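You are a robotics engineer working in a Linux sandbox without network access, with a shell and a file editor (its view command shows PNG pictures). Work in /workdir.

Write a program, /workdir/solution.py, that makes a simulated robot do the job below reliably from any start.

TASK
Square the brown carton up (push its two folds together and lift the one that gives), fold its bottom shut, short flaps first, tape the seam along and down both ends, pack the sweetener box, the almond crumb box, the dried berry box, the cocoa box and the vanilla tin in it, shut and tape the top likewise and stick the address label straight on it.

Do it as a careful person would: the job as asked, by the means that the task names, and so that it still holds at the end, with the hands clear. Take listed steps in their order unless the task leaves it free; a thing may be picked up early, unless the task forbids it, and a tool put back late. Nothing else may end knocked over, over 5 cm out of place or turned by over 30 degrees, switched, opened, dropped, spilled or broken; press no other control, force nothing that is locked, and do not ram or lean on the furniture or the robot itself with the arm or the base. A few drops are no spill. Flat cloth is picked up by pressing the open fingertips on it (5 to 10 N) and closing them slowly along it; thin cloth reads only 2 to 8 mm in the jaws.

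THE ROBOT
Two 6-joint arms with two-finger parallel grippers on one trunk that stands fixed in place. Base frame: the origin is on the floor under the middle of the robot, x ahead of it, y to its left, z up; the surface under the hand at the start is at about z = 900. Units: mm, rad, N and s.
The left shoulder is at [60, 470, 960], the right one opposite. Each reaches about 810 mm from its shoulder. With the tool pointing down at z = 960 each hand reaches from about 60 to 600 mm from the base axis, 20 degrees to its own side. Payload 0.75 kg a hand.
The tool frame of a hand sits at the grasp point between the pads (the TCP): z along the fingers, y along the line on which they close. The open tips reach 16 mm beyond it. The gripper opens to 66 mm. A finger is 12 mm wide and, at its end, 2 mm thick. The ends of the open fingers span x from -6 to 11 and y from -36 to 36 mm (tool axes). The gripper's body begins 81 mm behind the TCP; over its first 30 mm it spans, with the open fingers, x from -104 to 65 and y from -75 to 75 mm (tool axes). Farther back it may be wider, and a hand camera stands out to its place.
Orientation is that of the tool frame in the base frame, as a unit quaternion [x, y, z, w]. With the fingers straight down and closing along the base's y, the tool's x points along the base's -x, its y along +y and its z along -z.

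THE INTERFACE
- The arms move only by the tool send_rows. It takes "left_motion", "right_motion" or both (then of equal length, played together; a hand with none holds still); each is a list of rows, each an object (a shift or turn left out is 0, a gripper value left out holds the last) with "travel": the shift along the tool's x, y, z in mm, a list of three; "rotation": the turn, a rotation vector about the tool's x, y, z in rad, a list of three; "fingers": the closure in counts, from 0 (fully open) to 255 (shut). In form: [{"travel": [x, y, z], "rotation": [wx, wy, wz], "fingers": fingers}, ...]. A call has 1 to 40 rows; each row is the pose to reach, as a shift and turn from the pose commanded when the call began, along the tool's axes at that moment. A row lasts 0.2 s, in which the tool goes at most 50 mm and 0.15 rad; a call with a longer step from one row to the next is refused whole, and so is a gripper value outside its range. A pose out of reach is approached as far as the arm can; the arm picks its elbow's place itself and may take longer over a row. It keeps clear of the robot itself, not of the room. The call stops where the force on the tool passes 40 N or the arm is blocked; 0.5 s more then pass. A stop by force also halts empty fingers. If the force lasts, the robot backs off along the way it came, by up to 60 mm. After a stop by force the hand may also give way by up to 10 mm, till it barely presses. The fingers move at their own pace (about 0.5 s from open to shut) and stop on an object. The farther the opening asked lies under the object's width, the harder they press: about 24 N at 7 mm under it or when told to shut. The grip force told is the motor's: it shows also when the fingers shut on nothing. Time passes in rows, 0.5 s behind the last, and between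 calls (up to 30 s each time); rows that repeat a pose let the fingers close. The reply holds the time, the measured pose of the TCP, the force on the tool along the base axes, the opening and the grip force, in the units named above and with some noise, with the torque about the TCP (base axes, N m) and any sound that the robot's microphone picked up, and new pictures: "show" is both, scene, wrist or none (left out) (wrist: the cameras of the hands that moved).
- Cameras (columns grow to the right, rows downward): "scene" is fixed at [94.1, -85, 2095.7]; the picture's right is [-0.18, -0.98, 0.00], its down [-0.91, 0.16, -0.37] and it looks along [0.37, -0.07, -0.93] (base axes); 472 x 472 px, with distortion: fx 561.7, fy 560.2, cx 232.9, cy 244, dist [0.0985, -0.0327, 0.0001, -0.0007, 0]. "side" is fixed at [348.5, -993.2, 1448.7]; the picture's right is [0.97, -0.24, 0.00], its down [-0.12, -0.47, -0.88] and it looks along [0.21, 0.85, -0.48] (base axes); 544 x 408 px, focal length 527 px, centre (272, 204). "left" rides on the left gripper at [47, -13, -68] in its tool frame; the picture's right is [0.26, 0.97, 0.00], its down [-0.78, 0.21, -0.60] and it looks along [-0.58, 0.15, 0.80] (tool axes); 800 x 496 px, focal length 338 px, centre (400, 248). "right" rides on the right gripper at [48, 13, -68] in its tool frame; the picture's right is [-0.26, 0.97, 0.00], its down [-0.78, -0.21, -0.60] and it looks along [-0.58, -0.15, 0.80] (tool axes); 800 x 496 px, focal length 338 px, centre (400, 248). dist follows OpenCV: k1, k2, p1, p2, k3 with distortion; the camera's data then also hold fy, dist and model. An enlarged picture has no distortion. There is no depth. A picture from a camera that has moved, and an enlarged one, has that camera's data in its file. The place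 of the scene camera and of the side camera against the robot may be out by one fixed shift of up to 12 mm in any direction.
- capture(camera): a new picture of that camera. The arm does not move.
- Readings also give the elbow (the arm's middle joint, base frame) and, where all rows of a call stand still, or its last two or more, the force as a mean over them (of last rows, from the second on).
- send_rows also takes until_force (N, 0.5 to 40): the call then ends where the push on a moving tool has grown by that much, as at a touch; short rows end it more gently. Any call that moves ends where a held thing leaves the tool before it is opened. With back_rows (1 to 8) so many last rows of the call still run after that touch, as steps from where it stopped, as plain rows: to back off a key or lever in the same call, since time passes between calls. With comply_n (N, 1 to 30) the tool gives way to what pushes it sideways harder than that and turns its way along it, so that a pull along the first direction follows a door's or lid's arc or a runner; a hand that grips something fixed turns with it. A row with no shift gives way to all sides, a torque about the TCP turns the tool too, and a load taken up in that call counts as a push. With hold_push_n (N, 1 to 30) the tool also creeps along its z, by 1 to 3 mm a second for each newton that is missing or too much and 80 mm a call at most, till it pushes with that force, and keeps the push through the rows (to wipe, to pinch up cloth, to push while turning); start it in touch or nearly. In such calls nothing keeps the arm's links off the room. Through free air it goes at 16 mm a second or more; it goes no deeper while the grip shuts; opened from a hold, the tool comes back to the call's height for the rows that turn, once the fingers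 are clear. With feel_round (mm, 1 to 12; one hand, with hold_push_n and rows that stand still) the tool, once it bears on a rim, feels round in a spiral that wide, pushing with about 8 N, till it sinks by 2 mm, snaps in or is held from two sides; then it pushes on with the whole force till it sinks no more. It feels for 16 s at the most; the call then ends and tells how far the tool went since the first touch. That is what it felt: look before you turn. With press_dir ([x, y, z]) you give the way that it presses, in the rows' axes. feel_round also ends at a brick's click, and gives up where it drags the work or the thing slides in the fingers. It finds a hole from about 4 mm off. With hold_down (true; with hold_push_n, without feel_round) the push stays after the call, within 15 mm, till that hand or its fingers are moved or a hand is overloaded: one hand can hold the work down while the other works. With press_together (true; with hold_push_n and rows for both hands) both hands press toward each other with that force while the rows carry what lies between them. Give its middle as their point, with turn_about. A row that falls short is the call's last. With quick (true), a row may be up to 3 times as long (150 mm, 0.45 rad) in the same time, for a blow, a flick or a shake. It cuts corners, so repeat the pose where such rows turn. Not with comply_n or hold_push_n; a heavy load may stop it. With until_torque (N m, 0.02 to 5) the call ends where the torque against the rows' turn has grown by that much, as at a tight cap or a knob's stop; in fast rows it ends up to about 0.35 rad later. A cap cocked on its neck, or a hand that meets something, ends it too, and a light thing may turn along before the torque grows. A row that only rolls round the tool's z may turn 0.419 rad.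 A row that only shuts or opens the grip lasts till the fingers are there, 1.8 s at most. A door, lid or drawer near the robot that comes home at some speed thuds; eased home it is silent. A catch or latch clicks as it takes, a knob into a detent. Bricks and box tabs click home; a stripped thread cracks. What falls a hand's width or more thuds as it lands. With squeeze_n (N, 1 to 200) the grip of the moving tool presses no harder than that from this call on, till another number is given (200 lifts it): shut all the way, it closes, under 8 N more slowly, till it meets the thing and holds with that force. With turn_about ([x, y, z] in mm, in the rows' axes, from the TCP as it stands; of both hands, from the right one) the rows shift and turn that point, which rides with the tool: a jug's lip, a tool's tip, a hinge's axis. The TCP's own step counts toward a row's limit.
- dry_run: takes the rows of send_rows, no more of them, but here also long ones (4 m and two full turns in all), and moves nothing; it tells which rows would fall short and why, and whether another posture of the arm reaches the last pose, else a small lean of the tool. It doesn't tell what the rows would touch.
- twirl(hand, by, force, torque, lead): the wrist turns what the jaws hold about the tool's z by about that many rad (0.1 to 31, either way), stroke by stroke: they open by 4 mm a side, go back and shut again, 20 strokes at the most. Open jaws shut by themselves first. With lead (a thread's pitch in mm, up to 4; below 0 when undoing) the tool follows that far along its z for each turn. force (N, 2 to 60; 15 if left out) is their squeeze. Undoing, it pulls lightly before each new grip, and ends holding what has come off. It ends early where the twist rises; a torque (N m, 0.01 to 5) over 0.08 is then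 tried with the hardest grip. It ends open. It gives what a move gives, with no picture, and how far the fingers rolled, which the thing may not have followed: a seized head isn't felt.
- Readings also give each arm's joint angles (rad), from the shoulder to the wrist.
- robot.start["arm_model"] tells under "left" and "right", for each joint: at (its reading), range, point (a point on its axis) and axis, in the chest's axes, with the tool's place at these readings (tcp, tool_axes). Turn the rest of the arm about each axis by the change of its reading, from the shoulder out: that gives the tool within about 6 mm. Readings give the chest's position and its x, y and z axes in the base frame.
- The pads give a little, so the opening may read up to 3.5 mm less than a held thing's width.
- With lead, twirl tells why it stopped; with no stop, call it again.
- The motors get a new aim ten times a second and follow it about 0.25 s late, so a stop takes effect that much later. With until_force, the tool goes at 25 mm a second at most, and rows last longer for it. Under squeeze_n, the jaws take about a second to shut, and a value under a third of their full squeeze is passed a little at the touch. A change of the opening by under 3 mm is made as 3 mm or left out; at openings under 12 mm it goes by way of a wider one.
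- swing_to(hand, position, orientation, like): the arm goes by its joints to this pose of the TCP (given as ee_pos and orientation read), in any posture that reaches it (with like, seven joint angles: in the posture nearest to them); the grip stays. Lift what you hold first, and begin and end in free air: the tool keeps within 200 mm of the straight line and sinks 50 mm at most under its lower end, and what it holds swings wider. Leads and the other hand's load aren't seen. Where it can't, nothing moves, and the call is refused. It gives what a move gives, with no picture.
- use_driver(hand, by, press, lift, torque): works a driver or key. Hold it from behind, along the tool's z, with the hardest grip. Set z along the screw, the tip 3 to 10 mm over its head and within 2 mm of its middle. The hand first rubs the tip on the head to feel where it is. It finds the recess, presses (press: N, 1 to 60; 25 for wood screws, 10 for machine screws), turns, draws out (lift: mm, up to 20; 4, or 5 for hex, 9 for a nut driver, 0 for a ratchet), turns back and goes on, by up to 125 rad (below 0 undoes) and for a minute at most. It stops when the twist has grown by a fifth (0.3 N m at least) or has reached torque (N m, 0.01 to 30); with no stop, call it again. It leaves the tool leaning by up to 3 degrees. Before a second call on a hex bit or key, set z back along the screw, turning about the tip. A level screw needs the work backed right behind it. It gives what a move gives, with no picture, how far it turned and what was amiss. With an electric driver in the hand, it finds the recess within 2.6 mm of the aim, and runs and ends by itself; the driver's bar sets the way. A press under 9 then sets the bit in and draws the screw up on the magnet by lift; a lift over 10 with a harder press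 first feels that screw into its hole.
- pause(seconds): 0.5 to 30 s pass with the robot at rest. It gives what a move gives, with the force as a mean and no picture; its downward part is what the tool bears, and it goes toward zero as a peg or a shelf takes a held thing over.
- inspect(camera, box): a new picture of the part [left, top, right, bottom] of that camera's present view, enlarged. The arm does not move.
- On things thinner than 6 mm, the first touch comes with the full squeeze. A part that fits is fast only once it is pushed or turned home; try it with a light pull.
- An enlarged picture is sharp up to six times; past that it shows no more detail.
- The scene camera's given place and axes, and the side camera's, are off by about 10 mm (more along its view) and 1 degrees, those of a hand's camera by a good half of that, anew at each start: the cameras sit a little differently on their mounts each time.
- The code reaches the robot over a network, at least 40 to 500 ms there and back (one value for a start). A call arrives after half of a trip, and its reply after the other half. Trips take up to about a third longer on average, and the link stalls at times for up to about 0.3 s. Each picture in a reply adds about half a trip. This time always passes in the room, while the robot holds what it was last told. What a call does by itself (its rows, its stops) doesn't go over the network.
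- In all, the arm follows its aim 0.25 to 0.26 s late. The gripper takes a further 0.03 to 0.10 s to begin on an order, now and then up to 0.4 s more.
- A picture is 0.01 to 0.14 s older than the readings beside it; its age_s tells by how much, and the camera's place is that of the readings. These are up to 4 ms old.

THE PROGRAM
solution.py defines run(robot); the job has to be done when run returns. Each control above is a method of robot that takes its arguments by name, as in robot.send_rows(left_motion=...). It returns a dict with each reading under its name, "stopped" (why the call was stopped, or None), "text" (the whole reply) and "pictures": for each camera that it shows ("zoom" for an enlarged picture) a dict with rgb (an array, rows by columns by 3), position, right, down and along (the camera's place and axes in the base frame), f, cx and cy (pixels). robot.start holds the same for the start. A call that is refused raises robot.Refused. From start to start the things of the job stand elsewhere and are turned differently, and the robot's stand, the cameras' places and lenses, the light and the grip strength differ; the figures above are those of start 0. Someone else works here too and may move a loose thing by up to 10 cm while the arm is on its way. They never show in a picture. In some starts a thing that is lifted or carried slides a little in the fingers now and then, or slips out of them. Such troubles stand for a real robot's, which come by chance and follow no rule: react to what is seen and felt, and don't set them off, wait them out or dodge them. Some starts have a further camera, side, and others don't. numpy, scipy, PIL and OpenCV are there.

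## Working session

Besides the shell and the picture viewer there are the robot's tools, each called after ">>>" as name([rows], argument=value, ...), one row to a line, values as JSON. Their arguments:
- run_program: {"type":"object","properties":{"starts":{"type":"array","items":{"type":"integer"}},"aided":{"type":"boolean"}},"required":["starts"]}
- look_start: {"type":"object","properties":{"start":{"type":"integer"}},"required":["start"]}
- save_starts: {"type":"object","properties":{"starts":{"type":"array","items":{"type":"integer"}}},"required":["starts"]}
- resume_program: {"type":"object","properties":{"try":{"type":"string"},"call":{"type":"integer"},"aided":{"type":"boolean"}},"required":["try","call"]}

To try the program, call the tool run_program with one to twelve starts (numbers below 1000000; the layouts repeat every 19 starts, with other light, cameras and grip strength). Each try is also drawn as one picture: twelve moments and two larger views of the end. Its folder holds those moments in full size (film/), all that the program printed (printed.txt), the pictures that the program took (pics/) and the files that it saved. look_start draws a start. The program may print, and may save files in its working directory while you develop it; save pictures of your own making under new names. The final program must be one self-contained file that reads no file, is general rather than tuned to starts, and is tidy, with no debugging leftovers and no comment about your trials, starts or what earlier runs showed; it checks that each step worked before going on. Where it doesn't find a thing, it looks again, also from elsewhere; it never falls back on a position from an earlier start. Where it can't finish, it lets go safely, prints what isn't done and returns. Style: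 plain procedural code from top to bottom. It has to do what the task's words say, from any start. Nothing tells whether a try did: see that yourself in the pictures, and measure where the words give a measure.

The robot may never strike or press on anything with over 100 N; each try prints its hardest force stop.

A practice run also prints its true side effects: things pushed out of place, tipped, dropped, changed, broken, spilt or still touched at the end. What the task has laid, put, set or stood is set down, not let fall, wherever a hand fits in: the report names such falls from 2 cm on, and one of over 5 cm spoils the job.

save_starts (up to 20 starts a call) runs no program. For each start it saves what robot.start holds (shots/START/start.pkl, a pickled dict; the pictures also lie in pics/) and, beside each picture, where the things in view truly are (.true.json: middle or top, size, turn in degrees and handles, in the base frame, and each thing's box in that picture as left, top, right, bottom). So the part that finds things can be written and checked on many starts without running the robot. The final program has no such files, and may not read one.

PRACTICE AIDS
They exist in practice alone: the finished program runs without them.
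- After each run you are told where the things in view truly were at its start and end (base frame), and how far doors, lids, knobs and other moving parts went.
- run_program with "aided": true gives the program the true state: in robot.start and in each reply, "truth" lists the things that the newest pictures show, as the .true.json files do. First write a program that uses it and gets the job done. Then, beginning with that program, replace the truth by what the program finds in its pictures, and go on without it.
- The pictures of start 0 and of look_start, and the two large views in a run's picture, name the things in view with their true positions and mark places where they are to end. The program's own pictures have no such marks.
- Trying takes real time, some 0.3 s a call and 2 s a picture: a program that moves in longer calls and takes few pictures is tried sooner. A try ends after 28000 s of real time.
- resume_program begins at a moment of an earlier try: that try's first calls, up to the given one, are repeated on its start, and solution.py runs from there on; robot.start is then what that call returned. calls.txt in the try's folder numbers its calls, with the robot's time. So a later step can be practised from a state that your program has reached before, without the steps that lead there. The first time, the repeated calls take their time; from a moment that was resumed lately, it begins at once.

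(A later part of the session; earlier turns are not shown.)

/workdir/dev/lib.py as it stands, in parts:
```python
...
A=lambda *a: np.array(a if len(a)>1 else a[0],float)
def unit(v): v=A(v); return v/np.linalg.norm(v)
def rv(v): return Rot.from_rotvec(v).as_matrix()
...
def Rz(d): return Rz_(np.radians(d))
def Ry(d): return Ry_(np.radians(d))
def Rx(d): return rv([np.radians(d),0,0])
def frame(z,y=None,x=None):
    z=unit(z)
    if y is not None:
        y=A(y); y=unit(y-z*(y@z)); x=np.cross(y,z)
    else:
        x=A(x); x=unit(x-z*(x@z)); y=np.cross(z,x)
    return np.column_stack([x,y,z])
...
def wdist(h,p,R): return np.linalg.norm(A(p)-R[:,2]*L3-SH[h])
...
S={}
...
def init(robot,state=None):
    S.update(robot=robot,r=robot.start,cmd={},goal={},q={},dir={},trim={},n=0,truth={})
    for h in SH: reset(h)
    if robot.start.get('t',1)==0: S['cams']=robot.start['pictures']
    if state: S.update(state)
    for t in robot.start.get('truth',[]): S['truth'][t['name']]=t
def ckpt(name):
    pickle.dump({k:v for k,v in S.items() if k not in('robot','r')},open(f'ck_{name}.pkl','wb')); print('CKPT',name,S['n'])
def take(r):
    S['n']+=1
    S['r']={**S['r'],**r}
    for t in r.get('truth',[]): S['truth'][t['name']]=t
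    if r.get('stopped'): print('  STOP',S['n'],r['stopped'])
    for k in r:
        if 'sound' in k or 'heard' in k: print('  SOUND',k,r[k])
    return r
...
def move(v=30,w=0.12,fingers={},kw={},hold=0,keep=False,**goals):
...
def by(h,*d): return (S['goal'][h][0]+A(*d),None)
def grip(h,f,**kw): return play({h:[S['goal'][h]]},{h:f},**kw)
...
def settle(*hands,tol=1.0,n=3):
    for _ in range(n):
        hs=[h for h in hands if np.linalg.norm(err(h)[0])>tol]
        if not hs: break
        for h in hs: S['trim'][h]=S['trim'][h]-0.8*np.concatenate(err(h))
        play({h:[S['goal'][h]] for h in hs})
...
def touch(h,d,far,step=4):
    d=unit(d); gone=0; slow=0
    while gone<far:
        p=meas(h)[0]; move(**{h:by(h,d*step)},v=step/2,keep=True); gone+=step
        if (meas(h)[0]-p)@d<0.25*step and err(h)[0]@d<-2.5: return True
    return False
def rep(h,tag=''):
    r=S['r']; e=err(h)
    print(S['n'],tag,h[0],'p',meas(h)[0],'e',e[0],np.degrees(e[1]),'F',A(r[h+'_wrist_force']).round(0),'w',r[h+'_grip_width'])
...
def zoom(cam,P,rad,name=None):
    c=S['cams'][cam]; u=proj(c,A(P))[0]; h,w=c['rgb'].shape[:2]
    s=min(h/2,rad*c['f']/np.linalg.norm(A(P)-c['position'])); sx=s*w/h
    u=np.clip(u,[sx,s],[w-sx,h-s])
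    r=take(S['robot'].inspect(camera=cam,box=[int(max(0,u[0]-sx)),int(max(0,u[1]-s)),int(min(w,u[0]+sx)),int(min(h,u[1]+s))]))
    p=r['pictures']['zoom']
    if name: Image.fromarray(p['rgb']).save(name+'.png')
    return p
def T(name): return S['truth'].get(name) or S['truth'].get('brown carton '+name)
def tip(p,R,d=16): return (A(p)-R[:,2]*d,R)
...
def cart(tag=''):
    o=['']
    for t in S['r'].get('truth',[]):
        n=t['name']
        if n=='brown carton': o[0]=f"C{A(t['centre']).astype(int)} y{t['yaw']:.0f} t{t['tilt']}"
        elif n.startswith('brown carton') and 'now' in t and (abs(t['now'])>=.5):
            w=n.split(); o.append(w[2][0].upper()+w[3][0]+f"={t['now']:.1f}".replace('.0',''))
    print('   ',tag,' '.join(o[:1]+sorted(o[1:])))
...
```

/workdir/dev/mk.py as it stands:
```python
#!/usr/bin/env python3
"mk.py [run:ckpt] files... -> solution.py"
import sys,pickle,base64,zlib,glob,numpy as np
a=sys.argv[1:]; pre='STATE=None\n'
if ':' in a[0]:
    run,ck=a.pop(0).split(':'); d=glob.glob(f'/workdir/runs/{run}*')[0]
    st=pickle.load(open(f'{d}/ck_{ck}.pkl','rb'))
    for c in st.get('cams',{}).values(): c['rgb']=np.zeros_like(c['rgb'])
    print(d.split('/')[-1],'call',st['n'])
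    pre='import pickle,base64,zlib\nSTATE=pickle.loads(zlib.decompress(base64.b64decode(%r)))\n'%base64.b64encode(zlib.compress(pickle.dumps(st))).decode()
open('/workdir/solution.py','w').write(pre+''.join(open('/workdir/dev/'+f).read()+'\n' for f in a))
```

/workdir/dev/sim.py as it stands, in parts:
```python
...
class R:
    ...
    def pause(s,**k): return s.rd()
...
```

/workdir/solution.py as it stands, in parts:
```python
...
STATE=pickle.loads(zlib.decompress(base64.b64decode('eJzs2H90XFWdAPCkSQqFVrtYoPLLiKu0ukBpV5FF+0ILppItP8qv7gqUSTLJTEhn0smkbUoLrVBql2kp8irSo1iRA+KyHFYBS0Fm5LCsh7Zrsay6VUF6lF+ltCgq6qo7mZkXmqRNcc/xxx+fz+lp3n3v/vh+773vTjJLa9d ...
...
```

>>> resume_program(try="016_start16", call=48, aided=true)

```text
start 16: the program ran to its end; ended at 132 s after 20 calls; force stops 0; side effects: parcel back bottom is still touched; picture: runs/018_start16/film.png
truly, at the start (base frame, mm): brown carton middle [475.0, -195.0, 902.0], turned -90.0 degrees; sweetener box middle [560.0, 120.0, 932.0], turned -90.0 degrees; brown carton inside top [432.0, -195.0, 976.0], turned -90.0 degrees; almond crumb box middle [560.0, 40.0, 932.0], turned -90.0 degrees; dried berry box middle [385.0, 175.0, 931.0], turned -90.0 degrees; cocoa box middle [385.0, 265.0, 931.0], turned -90.0 degrees; vanilla tin middle [400.0, 80.0, 934.0], turned -90.0 degrees; address label middle [521.0, 250.0, 989.0], turned -90.0 degrees; brown carton left bottom flap middle [393.0, -162.0, 908.0], turned to 0.0 degrees (shut 90.0, open 0.0); brown carton front bottom flap middle [389.0, -195.0, 902.0], turned to 0.0 degrees (shut 90.0, open 0.0); brown carton left wall middle [475.0, -162.0, 908.0], turned to 2.0 degrees (shut 90.0, open 0.0); brown carton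 back bottom flap middle [389.0, -340.0, 911.0], turned to 0.0 degrees (shut 90.0, open 0.0); brown carton left top flap middle [556.0, -162.0, 908.0], turned to 0.0 degrees (shut 90.0, open 0.0); brown carton right bottom flap middle [393.0, -373.0, 904.0], turned to -0.0 degrees (shut 90.0, open 0.0); brown carton front top flap middle [560.0, -195.0, 902.0], turned to 0.0 degrees (shut 90.0, open 0.0); brown carton back wall middle [475.0, -340.0, 911.0], turned to 178.0 degrees (shut 90.0, open 0.0)
truly, at the end (base frame, mm): brown carton middle [448.0, -351.0, 1063.0], turned -93.0 degrees; sweetener box middle [560.0, 120.0, 932.0], turned -90.0 degrees; brown carton inside top [412.0, -293.0, 1114.0], turned -93.0 degrees; almond crumb box middle [560.0, 40.0, 932.0], turned -90.0 degrees; dried berry box middle [385.0, 175.0, 931.0], turned -90.0 degrees; cocoa box middle [385.0, 265.0, 931.0], turned -90.0 degrees; vanilla tin middle [400.0, 80.0, 934.0], turned -90.0 degrees; address label middle [521.0, 250.0, 989.0], turned -90.0 degrees; brown carton back bottom flap middle [370.0, -315.0, 1212.0], turned to -4.2 degrees (shut 90.0, open 0.0); brown carton left bottom flap middle [374.0, -258.0, 1060.0], turned to 0.7 degrees (shut 90.0, open 0.0); brown carton back wall middle [454.0, -324.0, 1208.0], turned to 127.7 degrees (shut 90.0, open 0.0); brown carton front bottom flap middle [363.0, -343.0, 1066.0], turned to 0.9 degrees (shut 90.0, open 0.0); brown carton right bottom flap middle [366.0, -403.0, 1215.0], turned to -0.0 degrees (shut 90.0, open 0.0); brown carton left wall middle [455.0, -264.0, 1058.0], turned to 52.3 degrees (shut 90.0, open 0.0); brown carton right wall middle [447.0, -410.0, 1213.0], turned to 52.3 degrees (shut 90.0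, open 0.0); pastry board middle [470.0, 165.0, 907.0], turned -90.0 degrees
truly, parts that move: brown carton left bottom flap turns from 90 (shut) to 0 (open) degrees: 0 at the start, 0 to 0.7 on the way, 0.7 at the end; brown carton front bottom flap turns from 90 (shut) to 0 (open) degrees: 0 at the start, 0 to 3.1 on the way, 0.9 at the end; brown carton left wall turns from 90 (shut) to 0 (open) degrees: 2 at the start, 2 to 95.1 on the way, 52.3 at the end; brown carton back bottom flap turns from 90 (shut) to 0 (open) degrees: 0 at the start, -24.6 to 1.5 on the way, -4.2 at the end; brown carton left top flap turns from 90 (shut) to 0 (open) degrees: 0 at the start, -1.3 to 0 on the way, -1.3 at the end; brown carton right bottom flap turns from 90 (shut) to 0 (open) degrees: -0 at the start, -0 to -0 on the way, -0 at the end; brown carton front top flap turns from 90 (shut) to 0 (open) degrees: 0 at the start, 0 to 2 on the way, 2 at the end; brown carton back wall turns from 90 (shut) to 0 (open) degrees: 178 at the start, 84.9 to 178 on the way, 127.7 at the end
     C[ 454 -170  904] y-96 t1 Bb=-24.6 Bt=-1.3 Bw=94.2 Ft=1.3 Lt=-1.3 Lw=85.8 Rw=85.8
    hang C[ 400 -160  941] y-96 t19 Bb=-12.3 Bw=122.2 Ft=2 Lt=-1.3 Lw=57.8 Rw=57.8
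    hang C[ 400 -160  942] y-96 t20 Bb=-12.3 Bt=-1.2 Bw=122.7 Lw=57.3 Rw=57.3
    hang 10s C[ 400 -160  943] y-96 t20 Bb=-12.3 Bt=-1.2 Bw=123.6 Lw=56.4 Rw=56.4
    level C[ 458 -233  995] y-97 t1 Bb=-8.9 Bt=-1.2 Bw=124.1 Lw=55.9 Rw=55.9
[447.0, -316.0, 1117.0] [399.0, -310.0, 1117.0]
CKPT hang 53
    rolled C[ 455 -346 1076] y-94 t48 Bb=-8.9 Bt=-1.2 Bw=128.5 Lw=51.5 Rw=51.5
[451.0, -320.0, 1221.0] [403.0, -318.0, 1220.0]
57  r p [ 349.1 -259.7 1159.8] e [-0.9  0.3 -2.2] [-0.3  0.2 -0. ] F [-0.  1.  3.] w 2.4
     C[ 456 -347 1058] y-94 t48 Bb=-8.9 Bw=128.8 Lw=51.2 Rw=51.2
58  r p [ 349.6 -259.6 1142.2] e [-0.4  0.4 -1.8] [-0.3  0.2 -0.3] F [0. 1. 3.] w 2.4
     C[ 456 -348 1041] y-94 t48 Bb=-8.9 Bw=128.9 Lw=51.1 Rw=51.1
59  r p [ 349.4 -259.7 1123.7] e [-0.6  0.3 -2.3] [-0.4  0.1  0. ] F [-0.  1.  3.] w 2.4
     C[ 456 -348 1024] y-94 t48 Bb=-8.9 Bw=128.9 Lw=51.1 Rw=51.1
60  r p [ 349.2 -260.4 1105.9] e [-0.8 -0.4 -2.1] [-0.3  0.2 -0. ] F [-0.  0.  2.] w 2.4
     C[ 456 -348 1006] y-94 t48 Bb=-8.9 Bw=128.9 Lw=51.1 Rw=51.1
61  r p [ 349.3 -260.8 1088.4] e [-0.7 -0.8 -1.6] [-0.2  0.1 -0.2] F [-0.  1.  3.] w 2.4
     C[ 456 -349  989] y-95 t48 Bb=-8.8 Bw=128.9 Lw=51.1 Rw=51.1
62  r p [ 349.6 -259.1 1076.5] e [-0.4  0.9  4.5] [ 0.2 -1.2  0.4] F [2. 1. 8.] w 2.4
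     C[ 455 -352  980] y-96 t47 Bb=-6.2 Bw=126 Fb=1.2 Lw=54 Rw=54
63  r p [ 349.7 -253.6 1066.5] e [-0.3  6.4 12.5] [ 1.2 -2.7  1.2] F [ 1.  4. 13.] w 3.6
     C[ 453 -363  971] y-96 t40 Bb=-1.1 Bw=113.8 Fb=1.8 Lw=66.2 Rw=66.2
64  r p [ 347.4 -249.5 1052.3] e [-2.6 10.5 16.3] [ 1.8 -3.3  1.9] F [ 2.  7. 17.] w 6.4
     C[ 454 -374  955] y-95 t29 Bb=1.5 Bt=-1.2 Bw=97.2 Fb=3.1 Lw=82.8
65  r p [ 349.  -257.1 1020.3] e [-1.   2.9  2.3] [-0.4 -0.9  0.4] F [-0.  2.  5.] w 2.5
     C[ 440 -438  980] y-95 t49 Bb=-3 Bt=-1.2 Bw=85.4 Fb=0.9 Lb=0.7 Lw=94.6
    hang C[ 448 -351 1061] y-93 t48 Bb=-4.2 Bw=127.7 Fb=0.9 Lb=0.7 Lw=52.3 Rw=52.3
    hang 10s C[ 448 -351 1063] y-93 t48 Bb=-4.2 Bw=127.7 Fb=0.9 Lb=0.7 Lw=52.3 Rw=52.3
```

```bash
cd /workdir/dev && cat > e9.py <<'E'
def run(robot):
    init(robot,STATE)
    R0=Rz(7)@S['goal']['right'][1]
    def at(th,b,dz=0):
        a=np.radians(th+b); br=np.radians(b)
        s=145*np.cos(a)+31*np.cos(br); z=145*np.sin(a)+31*np.sin(br)
        return (A(335,-260-s,912+z+dz),Rx(-b)@R0)
    move(right=at(56,55,40),v=20,w=.08); cart()
    move(right=[at(56,55),at(75,45),at(95,30),at(115,15),at(130,5)],v=10,w=.05); rep('right'); cart('130')
    zoom('side',A(400,-200,1000),220,'s1')
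    move(right=[at(110,5),at(75,5,30)],v=10); cart('hang')
    move(right=[at(75,35,20),at(75,35),at(100,25),at(130,5),at(155,0)],v=10,w=.05); rep('right'); cart('155')
    move(right=[at(130,0),at(110,0),at(80,0,30)],v=10); cart('hang')
    move(right=[at(85,30,20),at(85,30),at(105,20),at(130,5),at(155,0),at(178,0)],v=10,w=.05); rep('right'); cart('178')
    zoom('side',A(400,-200,950),220,'s2')
    move(right=[at(155,0),at(130,0),at(110,0),at(85,0,30)],v=10); cart('hang')
    ckpt('over')
E
./mk.py 018:hang lib.py e9.py
```

```text
018_start16 call 53
```

>>> resume_program(try="018_start16", call=53, aided=true)

```text
start 16: the program ran to its end; ended at 139 s after 9 calls; force stops 0; side effects: parcel back bottom is still touched; picture: runs/019_start16/film.png
truly, at the start (base frame, mm): brown carton middle [475.0, -195.0, 902.0], turned -90.0 degrees; sweetener box middle [560.0, 120.0, 932.0], turned -90.0 degrees; brown carton inside top [432.0, -195.0, 976.0], turned -90.0 degrees; almond crumb box middle [560.0, 40.0, 932.0], turned -90.0 degrees; dried berry box middle [385.0, 175.0, 931.0], turned -90.0 degrees; cocoa box middle [385.0, 265.0, 931.0], turned -90.0 degrees; vanilla tin middle [400.0, 80.0, 934.0], turned -90.0 degrees; address label middle [521.0, 250.0, 989.0], turned -90.0 degrees; brown carton left bottom flap middle [393.0, -162.0, 908.0], turned to 0.0 degrees (shut 90.0, open 0.0); brown carton front bottom flap middle [389.0, -195.0, 902.0], turned to 0.0 degrees (shut 90.0, open 0.0); brown carton left wall middle [475.0, -162.0, 908.0], turned to 2.0 degrees (shut 90.0, open 0.0); brown carton back bottom flap middle [389.0, -340.0, 911.0], turned to 0.0 degrees (shut 90.0, open 0.0); brown carton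 left top flap middle [556.0, -162.0, 908.0], turned to 0.0 degrees (shut 90.0, open 0.0); brown carton right bottom flap middle [393.0, -373.0, 904.0], turned to -0.0 degrees (shut 90.0, open 0.0); brown carton front top flap middle [560.0, -195.0, 902.0], turned to 0.0 degrees (shut 90.0, open 0.0); brown carton back wall middle [475.0, -340.0, 911.0], turned to 178.0 degrees (shut 90.0, open 0.0)
truly, at the end (base frame, mm): brown carton middle [451.0, -390.0, 943.0], turned -99.0 degrees; sweetener box middle [560.0, 120.0, 932.0], turned -90.0 degrees; brown carton inside top [400.0, -379.0, 1011.0], turned -99.0 degrees; almond crumb box middle [560.0, 40.0, 932.0], turned -90.0 degrees; dried berry box middle [385.0, 175.0, 931.0], turned -90.0 degrees; cocoa box middle [385.0, 265.0, 931.0], turned -90.0 degrees; vanilla tin middle [400.0, 80.0, 934.0], turned -90.0 degrees; address label middle [521.0, 250.0, 989.0], turned -90.0 degrees; brown carton back bottom flap middle [347.0, -377.0, 1087.0], turned to -13.2 degrees (shut 90.0, open 0.0); brown carton left bottom flap middle [378.0, -274.0, 1001.0], turned to 1.4 degrees (shut 90.0, open 0.0); brown carton back wall middle [430.0, -390.0, 1090.0], turned to 94.3 degrees (shut 90.0, open 0.0); brown carton left wall middle [458.0, -285.0, 1012.0], turned to 85.7 degrees (shut 90.0, open 0.0); brown carton front bottom flap middle [368.0, -378.0, 932.0], turned to 1.3 degrees (shut 90.0, open 0.0); brown carton right bottom flap middle [344.0, -484.0, 1011.0], turned to -1.0 degrees (shut 90.0, open 0.0); pastry board middle [470.0, 165.0, 907.0], turned -90.0 degrees; brown carton back top flap middle [514.0, -403.0, 1103.0], turned to -1.2 degrees (shut 90.0, open 0.0)
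truly, parts that move: brown carton left bottom flap turns from 90 (shut) to 0 (open) degrees: 0 at the start, 0 to 4.9 on the way, 1.4 at the end; brown carton front bottom flap turns from 90 (shut) to 0 (open) degrees: 0 at the start, 0 to 4 on the way, 1.3 at the end; brown carton left wall turns from 90 (shut) to 0 (open) degrees: 2 at the start, 2 to 135.1 on the way, 85.7 at the end; brown carton back bottom flap turns from 90 (shut) to 0 (open) degrees: 0 at the start, -24.6 to 0 on the way, -13.2 at the end; brown carton left top flap turns from 90 (shut) to 0 (open) degrees: 0 at the start, -1.3 to 0 on the way, -1.3 at the end; brown carton right bottom flap turns from 90 (shut) to 0 (open) degrees: -0 at the start, -1 to -0 on the way, -1 at the end; brown carton front top flap turns from 90 (shut) to 0 (open) degrees: 0 at the start, 0 to 2 on the way, 2 at the end; brown carton back wall turns from 90 (shut) to 0 (open) degrees: 178 at the start, 45 to 178 on the way, 94.3 at the end
     C[ 439 -317 1011] y-87 t53 Bb=-8.9 Bt=-1.2 Bw=129.9 Lw=50.1 Rw=50.1
55  r p [ 335.4 -188.  1018.8] e [0.4 0.4 1.6] [-0.6 -0.3  0.2] F [-1. -6.  3.] w 2.4
    130 C[ 443 -361  910] y-89 t4 Bb=-6.5 Bt=-1.2 Bw=51.1 Lt=-1.3 Lw=128.9
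    hang C[ 440 -375  935] y-89 t3 Bb=-7.6 Bt=-1.2 Bw=98.4 Fb=0.6 Lw=81.6
58  r p [ 334.3 -154.4  985.8] e [-0.7  5.2 12.5] [-1.4 -2.1  1.3] F [ 0. -3. 11.] w 6.9
    155 C[ 443 -357  935] y-90 t19 Bb=-6.3 Bt=-1.2 Bw=45 Fb=0.6 Lt=-1.3 Lw=135
    hang C[ 436 -373  927] y-92 t1 Bb=-7.1 Bt=-1.2 Bw=95.8 Fb=0.8 Lw=84.2
60  r p [ 331.6 -131.5  936.2] e [-3.4 14.6 19.1] [-2.7 -3.3  3.2] F [-0.  0. 18.] w 18.8
    178 C[ 433 -343  974] y-96 t41 Bb=-5.8 Bt=-1.2 Bw=45 Fb=4 Lb=4.9 Lt=-1.3 Lw=135.1
    hang C[ 451 -390  943] y-99 t8 Bb=-13.2 Bt=-1.2 Bw=94.3 Fb=1.3 Lb=1.4 Lw=85.7 Rb=-1
CKPT over 62
```

```bash
cd /workdir/dev && cat >> lib.py <<'E'
def box():
    "true frame of the squared carton: origin mid, axes s (left->right), u (bottom->top), n (front->back)"
    f,b,l=[A(T(n)['centre']) for n in('brown carton','back wall','left wall')]
    o=(f+b)/2; n=unit(b-f); s=unit(o-l); u=unit(np.cross(n,s)); s=np.cross(u,n)
    return o,np.column_stack([s,u,n])
E
cat > e9.py <<'E'
def run(robot):
    init(robot,STATE)
    move(right=by('right',0,0,110),v=20); cart(); o,B=box(); print(o,B*100)
    p,R=S['goal']['right']
    Bd=np.column_stack([[0,-1,0],[0,0,-1],[1,0,0]]); D=Bd@B.T
    def at(c): return (A(c)+D@(p-o),D@R)
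    print(at([360,-270,1040]),wdist('right',*at([360,-270,1040])))
    move(right=at([350,-290,1045]),v=20,w=.08); cart(); o2,B2=box(); print(o2,B2*100)
    touch('right',-UP,50); rep('right'); cart()
    grip('right',150); cart('open'); 
    move(right=by('right',-40,-30,50),v=15); cart('out'); print(box())
    ckpt('stand')
    zoom('side',A(360,-270,1020),220,'s1')
E
./mk.py 019:over lib.py e9.py
```

```text
019_start16 call 62
```

>>> resume_program(try="019_start16", call=62, aided=true)

```text
start 16: the program crashed; ended at 141 s after 1 calls; force stops 0; side effects: parcel back bottom is still touched; picture: runs/020_start16/film.png
truly, at the start (base frame, mm): brown carton middle [475.0, -195.0, 902.0], turned -90.0 degrees; sweetener box middle [560.0, 120.0, 932.0], turned -90.0 degrees; brown carton inside top [432.0, -195.0, 976.0], turned -90.0 degrees; almond crumb box middle [560.0, 40.0, 932.0], turned -90.0 degrees; dried berry box middle [385.0, 175.0, 931.0], turned -90.0 degrees; cocoa box middle [385.0, 265.0, 931.0], turned -90.0 degrees; vanilla tin middle [400.0, 80.0, 934.0], turned -90.0 degrees; address label middle [521.0, 250.0, 989.0], turned -90.0 degrees; brown carton left bottom flap middle [393.0, -162.0, 908.0], turned to 0.0 degrees (shut 90.0, open 0.0); brown carton front bottom flap middle [389.0, -195.0, 902.0], turned to 0.0 degrees (shut 90.0, open 0.0); brown carton left wall middle [475.0, -162.0, 908.0], turned to 2.0 degrees (shut 90.0, open 0.0); brown carton back bottom flap middle [389.0, -340.0, 911.0], turned to 0.0 degrees (shut 90.0, open 0.0); brown carton left top flap middle [556.0, -162.0, 908.0], turned to 0.0 degrees (shut 90.0, open 0.0); brown carton right bottom flap middle [393.0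, -373.0, 904.0], turned to -0.0 degrees (shut 90.0, open 0.0); brown carton front top flap middle [560.0, -195.0, 902.0], turned to 0.0 degrees (shut 90.0, open 0.0); brown carton back wall middle [475.0, -340.0, 911.0], turned to 178.0 degrees (shut 90.0, open 0.0)
truly, at the end (base frame, mm): brown carton middle [430.0, -381.0, 1034.0], turned -99.0 degrees; sweetener box middle [560.0, 120.0, 932.0], turned -90.0 degrees; brown carton inside top [389.0, -375.0, 1108.0], turned -99.0 degrees; almond crumb box middle [560.0, 40.0, 932.0], turned -90.0 degrees; cocoa box middle [385.0, 265.0, 931.0], turned -90.0 degrees; vanilla tin middle [400.0, 80.0, 934.0], turned -90.0 degrees; address label middle [521.0, 250.0, 989.0], turned -90.0 degrees; brown carton back bottom flap middle [345.0, -381.0, 1188.0], turned to -8.1 degrees (shut 90.0, open 0.0); brown carton left bottom flap middle [366.0, -270.0, 1110.0], turned to 1.4 degrees (shut 90.0, open 0.0); brown carton back wall middle [428.0, -394.0, 1182.0], turned to 94.8 degrees (shut 90.0, open 0.0); brown carton left wall middle [447.0, -282.0, 1109.0], turned to 85.2 degrees (shut 90.0, open 0.0); brown carton front bottom flap middle [346.0, -367.0, 1035.0], turned to 1.3 degrees (shut 90.0, open 0.0); brown carton right bottom flap middle [332.0, -481.0, 1107.0], turned to -1.0 degrees (shut 90.0, open 0.0); pastry board middle [470.0, 165.0, 907.0], turned -90.0 degrees; brown carton back top flap middle [512.0, -408.0, 1183.0], turned to -1.2 degrees (shut 90.0, open 0.0); brown carton left top flap middle [527.0, -295.0, 1109.0], turned to -1.3 degrees (shut 90.0, open 0.0)
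truly, parts that move: brown carton left bottom flap turns from 90 (shut) to 0 (open) degrees: 0 at the start, 0 to 4.9 on the way, 1.4 at the end; brown carton front bottom flap turns from 90 (shut) to 0 (open) degrees: 0 at the start, 0 to 4 on the way, 1.3 at the end; brown carton left wall turns from 90 (shut) to 0 (open) degrees: 2 at the start, 2 to 135.1 on the way, 85.2 at the end; brown carton back bottom flap turns from 90 (shut) to 0 (open) degrees: 0 at the start, -13.2 to 0 on the way, -8.1 at the end; brown carton left top flap turns from 90 (shut) to 0 (open) degrees: 0 at the start, -1.3 to 0 on the way, -1.3 at the end; brown carton right bottom flap turns from 90 (shut) to 0 (open) degrees: -0 at the start, -1 to -0 on the way, -1 at the end; brown carton front top flap turns from 90 (shut) to 0 (open) degrees: 0 at the start, 0 to 0 on the way, 0 at the end; brown carton back wall turns from 90 (shut) to 0 (open) degrees: 178 at the start, 45 to 178 on the way, 94.8 at the end
     C[ 430 -381 1034] y-99 t0 Bb=-8.1 Bt=-1.2 Bw=94.8 Fb=1.3 Lb=1.4 Lt=-1.3 Lw=85.2 Rb=-1
[ 429.  -387.5 1108. ] [[-16.8  98.6  -1.3]
 [-98.2 -16.8  -8.7]
 [ -8.9  -0.1  99.6]]
(array([ 442. , -195.6, 1146.9]), array([[-0. , -1. , -0.1],
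       [-1. , -0. ,  0.1],
       [-0.1,  0.1, -1. ]])) 615.936225329791
Traceback (most recent call last):
  File "solution.py", line 247, in run
    move(right=at([350,-290,1045]),v=20,w=.08); cart(); o2,B2=box(); print(o2,B2*100)
    ~~~~^^^^^^^^^^^^^^^^^^^^^^^^^^^^^^^^^^^^^^
  File "solution.py", line 135, in move
    return play(paths,fingers,keep,**kw)
  File "solution.py", line 97, in play
    for h,path in paths.items(): cm[h],st[h]=commands(h,(list(path)+[path[-1]]*n)[:n],keep)
                                             ~~~~~~~~^^^^^^^^^^^^^^^^^^^^^^^^^^^^^^^^^^^^^^
  File "solution.py", line 91, in commands
    if qn is None or np.abs(qn-q).max()>0.9: raise ValueError(f'{h} cannot reach {p} z={R[:,2]*100} d={wdist(h,p,R):.0f} q={q} -> {iks(h,p,R)}')
                                             ^^^^^^^^^^^^^^^^^^^^^^^^^^^^^^^^^^^^^^^^^^^^^^^^^^^^^^^^^^^^^^^^^^^^^^^^^^^^^^^^^^^^^^^^^^^^^^^^^^^
ValueError: right cannot reach [ 432.  -215.6 1151.9] z=[-12.    8.3 -98.9] d=604 q=[ 0.6  0.4  0.6  0.1  2.1 -1. ] -> []
```

```bash
cd /workdir/dev && cat > e9.py <<'E'
def run(robot):
    init(robot,STATE)
    move(right=by('right',0,0,110),v=20)
    R=Rz(8)@frame([0,0,-1],[-1,0,0])
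    move(right=(A(425,-235,1135),R),v=20,w=.08); cart(); o2,B2=box(); print(o2,B2*100)
    touch('right',-UP,50); rep('right'); cart()
    grip('right',150); cart('open'); 
    move(right=(A(405,-245,1175),Ry(-15)@R),v=15); cart('out'); o2,B2=box(); print(o2,B2*100)
    ckpt('stand')
    zoom('side',A(360,-300,1020),220,'s1')
E
./mk.py 019:over lib.py e9.py
```

```text
019_start16 call 62
```

>>> resume_program(try="019_start16", call=62, aided=true)

```text
start 16: the program ran to its end; ended at 151 s after 6 calls; force stops 0; side effects: parcel back bottom is still touched; picture: runs/021_start16/film.png
truly, at the start (base frame, mm): brown carton middle [475.0, -195.0, 902.0], turned -90.0 degrees; sweetener box middle [560.0, 120.0, 932.0], turned -90.0 degrees; brown carton inside top [432.0, -195.0, 976.0], turned -90.0 degrees; almond crumb box middle [560.0, 40.0, 932.0], turned -90.0 degrees; dried berry box middle [385.0, 175.0, 931.0], turned -90.0 degrees; cocoa box middle [385.0, 265.0, 931.0], turned -90.0 degrees; vanilla tin middle [400.0, 80.0, 934.0], turned -90.0 degrees; address label middle [521.0, 250.0, 989.0], turned -90.0 degrees; brown carton left bottom flap middle [393.0, -162.0, 908.0], turned to 0.0 degrees (shut 90.0, open 0.0); brown carton front bottom flap middle [389.0, -195.0, 902.0], turned to 0.0 degrees (shut 90.0, open 0.0); brown carton left wall middle [475.0, -162.0, 908.0], turned to 2.0 degrees (shut 90.0, open 0.0); brown carton back bottom flap middle [389.0, -340.0, 911.0], turned to 0.0 degrees (shut 90.0, open 0.0); brown carton left top flap middle [556.0, -162.0, 908.0], turned to 0.0 degrees (shut 90.0, open 0.0); brown carton right bottom flap middle [393.0, -373.0, 904.0], turned to -0.0 degrees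 (shut 90.0, open 0.0); brown carton front top flap middle [560.0, -195.0, 902.0], turned to 0.0 degrees (shut 90.0, open 0.0); brown carton back wall middle [475.0, -340.0, 911.0], turned to 178.0 degrees (shut 90.0, open 0.0)
truly, at the end (base frame, mm): brown carton middle [387.0, -357.0, 975.0], turned -88.0 degrees; sweetener box middle [560.0, 120.0, 932.0], turned -90.0 degrees; brown carton inside top [401.0, -356.0, 1059.0], turned -88.0 degrees; almond crumb box middle [560.0, 40.0, 932.0], turned -90.0 degrees; dried berry box middle [385.0, 175.0, 931.0], turned -90.0 degrees; cocoa box middle [385.0, 265.0, 931.0], turned -90.0 degrees; vanilla tin middle [400.0, 80.0, 934.0], turned -90.0 degrees; address label middle [521.0, 250.0, 989.0], turned -90.0 degrees; brown carton back bottom flap middle [419.0, -344.0, 1149.0], turned to -12.4 degrees (shut 90.0, open 0.0); brown carton left bottom flap middle [367.0, -246.0, 1083.0], turned to 1.3 degrees (shut 90.0, open 0.0); brown carton left wall middle [430.0, -243.0, 1033.0], turned to 94.4 degrees (shut 90.0, open 0.0); brown carton back wall middle [480.0, -343.0, 1091.0], turned to 85.6 degrees (shut 90.0, open 0.0); pastry board middle [470.0, 165.0, 907.0], turned -90.0 degrees; brown carton front bottom flap middle [321.0, -359.0, 1028.0], turned to 1.2 degrees (shut 90.0, open 0.0); brown carton left top flap middle [494.0, -241.0, 982.0], turned to 0.8 degrees (shut 90.0, open 0.0); brown carton back top flap middle [547.0, -341.0, 1038.0], turned to -1.2 degrees (shut 90.0, open 0.0)
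truly, parts that move: brown carton left bottom flap turns from 90 (shut) to 0 (open) degrees: 0 at the start, 0 to 1.4 on the way, 1.3 at the end; brown carton front bottom flap turns from 90 (shut) to 0 (open) degrees: 0 at the start, 0 to 1.3 on the way, 1.2 at the end; brown carton left wall turns from 90 (shut) to 0 (open) degrees: 2 at the start, 2 to 135 on the way, 94.4 at the end; brown carton back bottom flap turns from 90 (shut) to 0 (open) degrees: 0 at the start, -29.1 to 0 on the way, -12.4 at the end; brown carton left top flap turns from 90 (shut) to 0 (open) degrees: 0 at the start, 0 to 4.5 on the way, 0.8 at the end; brown carton right bottom flap turns from 90 (shut) to 0 (open) degrees: -0 at the start, -1 to -0 on the way, -1 at the end; brown carton front top flap turns from 90 (shut) to 0 (open) degrees: 0 at the start, 0 to 0 on the way, 0 at the end; brown carton back wall turns from 90 (shut) to 0 (open) degrees: 178 at the start, 45 to 178 on the way, 85.6 at the end
     C[ 411 -410  992] y-76 t54 Bb=-29 Bt=-1.5 Bw=45 Fb=1.3 Lb=1.3 Lt=4.5 Lw=135
[ 440. -350. 1023.] [[ 72.   57.1  39.5]
 [-56.   14.2  81.6]
 [ 41.  -80.9  42.2]]
65  r p [ 419.6 -232.3 1146. ] e [-5.4  2.7 15. ] [ 1.2 -2.1  0.9] F [ 7.  7. 18.] w 3.2
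     C[ 410 -410  991] y-76 t54 Bb=-29.1 Bt=-1.5 Bw=45 Fb=1.3 Lb=1.3 Lt=4.5 Lw=135
    open C[ 404 -402  997] y-78 t50 Bb=-11.1 Bt=-1.2 Bw=62.7 Fb=1.2 Lb=1.3 Lt=0.8 Lw=117.3
    out C[ 387 -357  975] y-88 t39 Bb=-12.4 Bt=-1.2 Bw=85.5 Fb=1.2 Lb=1.3 Lt=0.8 Lw=94.5
[ 433.  -349.5 1033. ] [[  8.   78.2  61.8]
 [-99.5   2.2  10.1]
 [  6.5 -62.3  78. ]]
CKPT stand 67
```

View /workdir/runs/021_start16/s1.png

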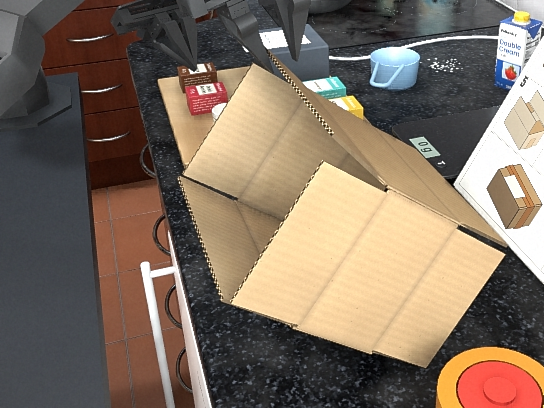

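```bash
cd /workdir/dev && cat > e9.py <<'E'
def run(robot):
    init(robot,STATE)
    move(right=by('right',0,0,140),v=20)
    R=Rz(8)@frame([0,0,-1],[-1,0,0])
    move(right=[(A(370,-260,1215),Ry(-30)@R),(A(385,-260,1175),Ry(-4)@R)],v=20,w=.08); cart(); o2,B2=box(); print(o2,B2*100)
    move(right=(A(410,-240,1140),R),v=20,w=.08); cart()
    touch('right',-UP,50); rep('right'); cart()
    move(right=by('right',0,0,4)); grip('right',190); cart('open'); 
    move(right=(A(400,-245,1175),Ry(-10)@R),v=15); cart('out'); o2,B2=box(); print(o2,B2*100)
    ckpt('stand')
    zoom('side',A(360,-300,1020),220,'s1')
E
./mk.py 019:over lib.py e9.py
```

```text
019_start16 call 62
```

>>> resume_program(try="019_start16", call=62, aided=true)

```text
start 16: the program ran to its end; ended at 159 s after 12 calls; force stops 0; side effects: none; picture: runs/022_start16/film.png
truly, at the start (base frame, mm): brown carton middle [475.0, -195.0, 902.0], turned -90.0 degrees; sweetener box middle [560.0, 120.0, 932.0], turned -90.0 degrees; brown carton inside top [432.0, -195.0, 976.0], turned -90.0 degrees; almond crumb box middle [560.0, 40.0, 932.0], turned -90.0 degrees; dried berry box middle [385.0, 175.0, 931.0], turned -90.0 degrees; cocoa box middle [385.0, 265.0, 931.0], turned -90.0 degrees; vanilla tin middle [400.0, 80.0, 934.0], turned -90.0 degrees; address label middle [521.0, 250.0, 989.0], turned -90.0 degrees; brown carton left bottom flap middle [393.0, -162.0, 908.0], turned to 0.0 degrees (shut 90.0, open 0.0); brown carton front bottom flap middle [389.0, -195.0, 902.0], turned to 0.0 degrees (shut 90.0, open 0.0); brown carton left wall middle [475.0, -162.0, 908.0], turned to 2.0 degrees (shut 90.0, open 0.0); brown carton back bottom flap middle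 [389.0, -340.0, 911.0], turned to 0.0 degrees (shut 90.0, open 0.0); brown carton left top flap middle [556.0, -162.0, 908.0], turned to 0.0 degrees (shut 90.0, open 0.0); brown carton right bottom flap middle [393.0, -373.0, 904.0], turned to -0.0 degrees (shut 90.0, open 0.0); brown carton front top flap middle [560.0, -195.0, 902.0], turned to 0.0 degrees (shut 90.0, open 0.0); brown carton back wall middle [475.0, -340.0, 911.0], turned to 178.0 degrees (shut 90.0, open 0.0)
truly, at the end (base frame, mm): brown carton middle [278.0, -344.0, 1021.0], turned -71.0 degrees; sweetener box middle [560.0, 120.0, 932.0], turned -90.0 degrees; brown carton inside top [348.0, -319.0, 1064.0], turned -71.0 degrees; almond crumb box middle [560.0, 40.0, 932.0], turned -90.0 degrees; dried berry box middle [385.0, 175.0, 931.0], turned -90.0 degrees; cocoa box middle [385.0, 265.0, 931.0], turned -90.0 degrees; vanilla tin middle [400.0, 80.0, 934.0], turned -90.0 degrees; address label middle [521.0, 250.0, 989.0], turned -90.0 degrees; brown carton back bottom flap middle [427.0, -303.0, 1106.0], turned to -8.0 degrees (shut 90.0, open 0.0); brown carton left bottom flap middle [315.0, -224.0, 1103.0], turned to 1.3 degrees (shut 90.0, open 0.0); brown carton back wall middle [422.0, -305.0, 1021.0], turned to 94.4 degrees (shut 90.0, open 0.0); brown carton front bottom flap middle [279.0, -344.0, 1107.0], turned to 1.3 degrees (shut 90.0, open 0.0); brown carton left wall middle [315.0, -224.0, 1021.0], turned to 85.6 degrees (shut 90.0, open 0.0); brown carton right bottom flap middle [386.0, -426.0, 1103.0], turned to -1.0 degrees (shut 90.0, open 0.0); pastry board middle [470.0, 165.0, 907.0], turned -90.0 degrees; brown carton right wall middle [386.0, -425.0, 1021.0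], turned to 85.6 degrees (shut 90.0, open 0.0)
truly, parts that move: brown carton left bottom flap turns from 90 (shut) to 0 (open) degrees: 0 at the start, 0 to 1.4 on the way, 1.3 at the end; brown carton front bottom flap turns from 90 (shut) to 0 (open) degrees: 0 at the start, 0 to 1.3 on the way, 1.3 at the end; brown carton left wall turns from 90 (shut) to 0 (open) degrees: 2 at the start, 2 to 86.3 on the way, 85.6 at the end; brown carton back bottom flap turns from 90 (shut) to 0 (open) degrees: 0 at the start, -13.2 to 0 on the way, -8 at the end; brown carton left top flap turns from 90 (shut) to 0 (open) degrees: 0 at the start, 0 to 0 on the way, 0 at the end; brown carton right bottom flap turns from 90 (shut) to 0 (open) degrees: -0 at the start, -1 to -0 on the way, -1 at the end; brown carton front top flap turns from 90 (shut) to 0 (open) degrees: 0 at the start, 0 to 0 on the way, 0 at the end; brown carton back wall turns from 90 (shut) to 0 (open) degrees: 178 at the start, 93.7 to 178 on the way, 94.4 at the end
     C[ 270 -352 1042] y-77 t76 Bb=-10.9 Bt=-1.2 Bw=94.8 Fb=1.3 Lb=1.3 Lw=85.2 Rb=-1
[ 341.5 -341.  1060. ] [[ 14.1  24.6  95.9]
 [-98.9  -1.   14.8]
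 [  4.6 -96.9  24.1]]
     C[ 285 -332 1024] y-77 t83 Bb=-7.9 Bt=-1.2 Bw=93.9 Fb=1.3 Lb=1.3 Lw=86.1 Rb=-1
70  r p [ 409.4 -241.4 1124.9] e [-0.6 -1.4  4.9] [ 0.2 -0.5 -0.5] F [ 8.  6. 11.] w 2.4
     C[ 277 -335 1022] y-77 t89 Bb=-2.8 Bt=-1.2 Bw=93.7 Fb=1.3 Lb=1.3 Lw=86.3 Rb=-1
    open C[ 280 -343 1021] y-72 t90 Bb=-8 Bt=-1.1 Bw=94.4 Fb=1.3 Lb=1.3 Lw=85.6 Rb=-1
    out C[ 278 -344 1021] y-71 t90 Bb=-8 Bw=94.4 Fb=1.3 Lb=1.3 Lw=85.6 Rb=-1 Rw=85.6
[ 350.  -324.5 1021. ] [[  26.1    0.    96.5]
 [ -96.5    0.    26.1]
 [   0.  -100.     0. ]]
CKPT stand 73
```

View /workdir/runs/022_start16/s1.png

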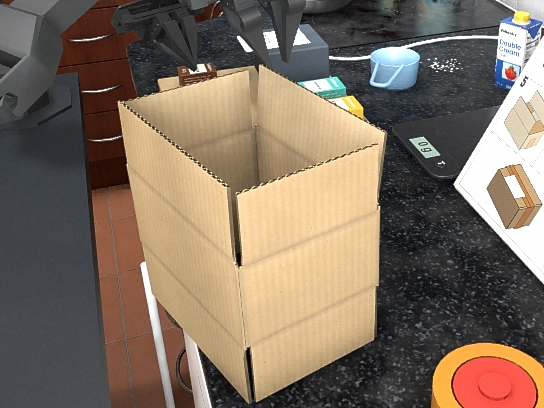

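```bash
cd /workdir/dev && cat >> lib.py <<'E'
def upframe():
    "standing carton: centre (xy), right dir s, far dir n"
    o,B=box(); n=unit(B[:,2]*[1,1,0]); s=np.cross(n,UP)
    return o*[1,1,0],s,n
E
cat > e9.py <<'E'
def run(robot):
    init(robot,STATE)
    o,s,n=upframe(); print(T('right bottom flap'),T('back bottom flap'))
    R=frame(-UP,-s)
    P=o+s*106
    move(right=[(A(380,-300,1185),None),(P+UP*1180,R)],fingers={'right':100})
    move(right=(P+UP*1120,R),v=15); settle('right'); grip('right',255); cart('pinch')
    s=A(0,-1,0); n=A(1,0,0); o=A(400,-220,0); P=o+s*106; R=frame(-UP,-s)
    move(right=(P+UP*1122,R),v=12,w=.04); settle('right'); cart('moved'); print(upframe())
    ckpt('pinch')
    H=P+UP*1066
    def at(f,r): 
        Q=rv(n*-np.radians(f)); return (H+Q@UP*r,Q@R)
    move(right=at(0,48),v=4); rep('right'); cart()
    for f in(10,20,35,50):
        move(right=at(f,48),v=4,w=.04,keep=True); rep('right',f); cart()
    move(right=at(28,54),v=4,w=.04,keep=True); rep('right',f); cart()
    grip('right',170); move(right=at(26,100),v=15); cart('free'); print(upframe())
    ckpt('f1')
    zoom('side',A(400,-250,1020),220,'s1')
E
./mk.py 022:stand lib.py e9.py
```

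```text
022_start16 call 73
```

>>> resume_program(try="022_start16", call=73, aided=true)

```text
start 16: the program crashed; ended at 178 s after 9 calls; force stops 0; side effects: parcel right bottom is still touched; picture: runs/023_start16/film.png
truly, at the start (base frame, mm): brown carton middle [475.0, -195.0, 902.0], turned -90.0 degrees; sweetener box middle [560.0, 120.0, 932.0], turned -90.0 degrees; brown carton inside top [432.0, -195.0, 976.0], turned -90.0 degrees; almond crumb box middle [560.0, 40.0, 932.0], turned -90.0 degrees; dried berry box middle [385.0, 175.0, 931.0], turned -90.0 degrees; cocoa box middle [385.0, 265.0, 931.0], turned -90.0 degrees; vanilla tin middle [400.0, 80.0, 934.0], turned -90.0 degrees; address label middle [521.0, 250.0, 989.0], turned -90.0 degrees; brown carton left bottom flap middle [393.0, -162.0, 908.0], turned to 0.0 degrees (shut 90.0, open 0.0); brown carton front bottom flap middle [389.0, -195.0, 902.0], turned to 0.0 degrees (shut 90.0, open 0.0); brown carton left wall middle [475.0, -162.0, 908.0], turned to 2.0 degrees (shut 90.0, open 0.0); brown carton back bottom flap middle [389.0, -340.0, 911.0], turned to 0.0 degrees (shut 90.0, open 0.0); brown carton left top flap middle [556.0, -162.0, 908.0], turned to 0.0 degrees (shut 90.0, open 0.0); brown carton right bottom flap middle [393.0, -373.0, 904.0], turned to -0.0 degrees (shut 90.0, open 0.0); brown carton front top flap middle [560.0, -195.0, 902.0], turned to 0.0 degrees (shut 90.0, open 0.0); brown carton back wall middle [475.0, -340.0, 911.0], turned to 178.0 degrees (shut 90.0, open 0.0)
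truly, at the end (base frame, mm): brown carton middle [306.0, -231.0, 1021.0], turned -74.0 degrees; sweetener box middle [560.0, 120.0, 932.0], turned -90.0 degrees; brown carton inside top [377.0, -211.0, 1064.0], turned -74.0 degrees; almond crumb box middle [560.0, 40.0, 932.0], turned -90.0 degrees; dried berry box middle [385.0, 175.0, 931.0], turned -90.0 degrees; cocoa box middle [385.0, 265.0, 931.0], turned -90.0 degrees; vanilla tin middle [400.0, 80.0, 934.0], turned -90.0 degrees; address label middle [521.0, 250.0, 989.0], turned -90.0 degrees; brown carton right bottom flap middle [407.0, -308.0, 1097.0], turned to 31.4 degrees (shut 90.0, open 0.0); brown carton right wall middle [409.0, -327.0, 1021.0], turned to 79.3 degrees (shut 90.0, open 0.0); brown carton back bottom flap middle [459.0, -215.0, 1106.0], turned to -8.0 degrees (shut 90.0, open 0.0); brown carton front bottom flap middle [307.0, -230.0, 1107.0], turned to 1.3 degrees (shut 90.0, open 0.0); brown carton back wall middle [454.0, -217.0, 1021.0], turned to 100.7 degrees (shut 90.0, open 0.0); brown carton right top flap middle [408.0, -326.0, 940.0], turned to 1.1 degrees (shut 90.0, open 0.0); brown carton left bottom flap middle [352.0, -122.0, 1103.0], turned to 1.3 degrees (shut 90.0, open 0.0); pastry board middle [470.0, 165.0, 907.0], turned -90.0 degrees
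truly, parts that move: brown carton left bottom flap turns from 90 (shut) to 0 (open) degrees: 0 at the start, 0 to 1.4 on the way, 1.3 at the end; brown carton front bottom flap turns from 90 (shut) to 0 (open) degrees: 0 at the start, 0 to 1.3 on the way, 1.3 at the end; brown carton left wall turns from 90 (shut) to 0 (open) degrees: 2 at the start, 2 to 86.3 on the way, 79.3 at the end; brown carton back bottom flap turns from 90 (shut) to 0 (open) degrees: 0 at the start, -13.2 to 0 on the way, -8 at the end; brown carton left top flap turns from 90 (shut) to 0 (open) degrees: 0 at the start, 0 to 0 on the way, 0 at the end; brown carton right bottom flap turns from 90 (shut) to 0 (open) degrees: -0 at the start, -1.3 to 31.4 on the way, 31.4 at the end; brown carton front top flap turns from 90 (shut) to 0 (open) degrees: 0 at the start, 0 to 0 on the way, 0 at the end; brown carton back wall turns from 90 (shut) to 0 (open) degrees: 178 at the start, 92.9 to 178 on the way, 100.7 at the end
, 'now': -1.0, 'shut_open': [90.0, 0.0]} {'name': 'brown carton back bottom flap', 'centre': [427.0, -303.0, 1106.0], 'handles': [[442.0, -334.0, 1134.0]], 'moves': 'turns', 'axis': [0.33, -0.94, 0.0], 'pivot': [422.0, -305.0, 1070.0], 'now': -8.0, 'shut_open': [90.0, 0.0]}
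    pinch C[ 275 -349 1021] y-68 t90 Bb=-8 Bw=92.9 Fb=1.3 Lb=1.3 Rb=-0.9 Rt=1.1 Rw=87.1
    moved C[ 304 -231 1024] y-75 t91 Bb=-8 Bw=100.4 Fb=1.3 Lw=79.6 Rb=-1.3 Rt=1.1 Rw=79.6
(array([ 378. , -224.5,    0. ]), array([ 0.1, -1. ,  0. ]), array([ 1. ,  0.1, -0. ]))
CKPT pinch 78
79  r p [ 400.7 -326.  1118.9] e [0.7 0.  4.9] [ 0.2 -0.7  0.1] F [ 8.  2. 12.] w 2.4
     C[ 306 -230 1021] y-75 t90 Bb=-8 Bw=100.5 Fb=1.3 Lw=79.5 Rb=-0.7 Rt=1.1 Rw=79.5
80 10 r p [ 400.1 -316.9 1118.6] e [0.1 0.8 5.3] [ 0.2 -0.8 -0.3] F [-6. -4.  1.] w 2.4
     C[ 306 -230 1021] y-75 t90 Bb=-8 Bw=100.7 Fb=1.3 Lw=79.3 Rb=7.8 Rt=1.1 Rw=79.3
81 20 r p [ 399.6 -308.5 1116.8] e [-0.4  1.1  5.7] [ 0.3 -1.1 -0. ] F [-6. -4. -1.] w 2.7
     C[ 306 -230 1021] y-75 t90 Bb=-8 Bw=100.7 Fb=1.3 Lb=1.3 Rb=16.5 Rt=1.1 Rw=79.3
82 35 r p [ 399.  -296.2 1111. ] e [-1.   2.3  5.7] [ 0.6 -1.1 -0.1] F [-5. -3.  3.] w 2.7
     C[ 306 -231 1021] y-74 t90 Bb=-8 Bw=100.7 Fb=1.3 Lb=1.3 Rb=31.3 Rt=1.1 Rw=79.3
Traceback (most recent call last):
  File "solution.py", line 259, in run
    move(right=at(f,48),v=4,w=.04,keep=True); rep('right',f); cart()
    ~~~~^^^^^^^^^^^^^^^^^^^^^^^^^^^^^^^^^^^^
  File "solution.py", line 135, in move
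    return play(paths,fingers,keep,**kw)
  File "solution.py", line 97, in play
    for h,path in paths.items(): cm[h],st[h]=commands(h,(list(path)+[path[-1]]*n)[:n],keep)
                                             ~~~~~~~~^^^^^^^^^^^^^^^^^^^^^^^^^^^^^^^^^^^^^^
  File "solution.py", line 91, in commands
    if qn is None or np.abs(qn-q).max()>0.9: raise ValueError(f'{h} cannot reach {p} z={R[:,2]*100} d={wdist(h,p,R):.0f} q={q} -> {iks(h,p,R)}')
                                             ^^^^^^^^^^^^^^^^^^^^^^^^^^^^^^^^^^^^^^^^^^^^^^^^^^^^^^^^^^^^^^^^^^^^^^^^^^^^^^^^^^^^^^^^^^^^^^^^^^^
ValueError: right cannot reach [ 400.  -290.5 1098.1] z=[  0.  -74.1 -67.1] d=545 q=[ 0.8  0.4  1.1 -0.7  2.2  0.5] -> [array([ 0.8,  0.4,  1.1, -0.7,  2.2,  0.5]), array([ 0.8,  0.4,  1.1,  2.4, -2.2, -2.6])]
```

```bash
cd /workdir/dev && cat > e9.py <<'E'
def run(robot):
    init(robot,STATE)
    s=A(0,-1,0); n=A(1,0,0); o=A(400,-220,0); P=o+s*106; R=frame(-UP,-s)
    H=P+UP*1066
    def at(f,r): 
        Q=rv(n*-np.radians(f)); return (H+Q@UP*r,Q@R)
    move(right=at(0,48),v=4)
    move(right=[at(f,48) for f in(10,20,30,40)],v=4,w=.04,keep=True); cart()
    move(right=at(22,54),v=4,w=.04,keep=True); cart()
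    grip('right',170); move(right=at(20,100),v=15); cart('free')
    t=T('right bottom flap'); H=A(t['pivot']); ax=A(t['axis']); print(t)
    inn=unit(np.cross(ax,UP)); inn*=np.sign(inn[1]); R=frame(-UP,inn)
    def fp(f,r,off=4): f=np.radians(f); return tip(H+r*(UP*np.cos(f)+inn*np.sin(f))+off*(UP*np.sin(f)-inn*np.cos(f)),R)
    move(right=[(H+UP*110,R),fp(8,90),fp(12,58)],fingers={'right':255},v=15); settle('right'); cart(); ckpt('f1')
    for f,r in[(25,55),(35,52),(50,50),(70,50),(90,50)]:
        move(right=fp(f,r),v=4,keep=True); rep('right',f); cart()
    move(right=[fp(60,50),fp(30,60)],v=8); cart('free')
    move(right=[fp(f,50) for f in(50,70,90,110,125,140)],v=6); rep('right'); cart()
    zoom('side',A(400,-250,1020),220,'s1')
    move(right=[fp(110,50),fp(90,50),fp(60,50),fp(30,60)],v=8); cart('free')
    take(robot.pause(seconds=20)); cart('free'); ckpt('f2')
E
./mk.py 023:pinch lib.py e9.py
```

```text
023_start16 call 78
```

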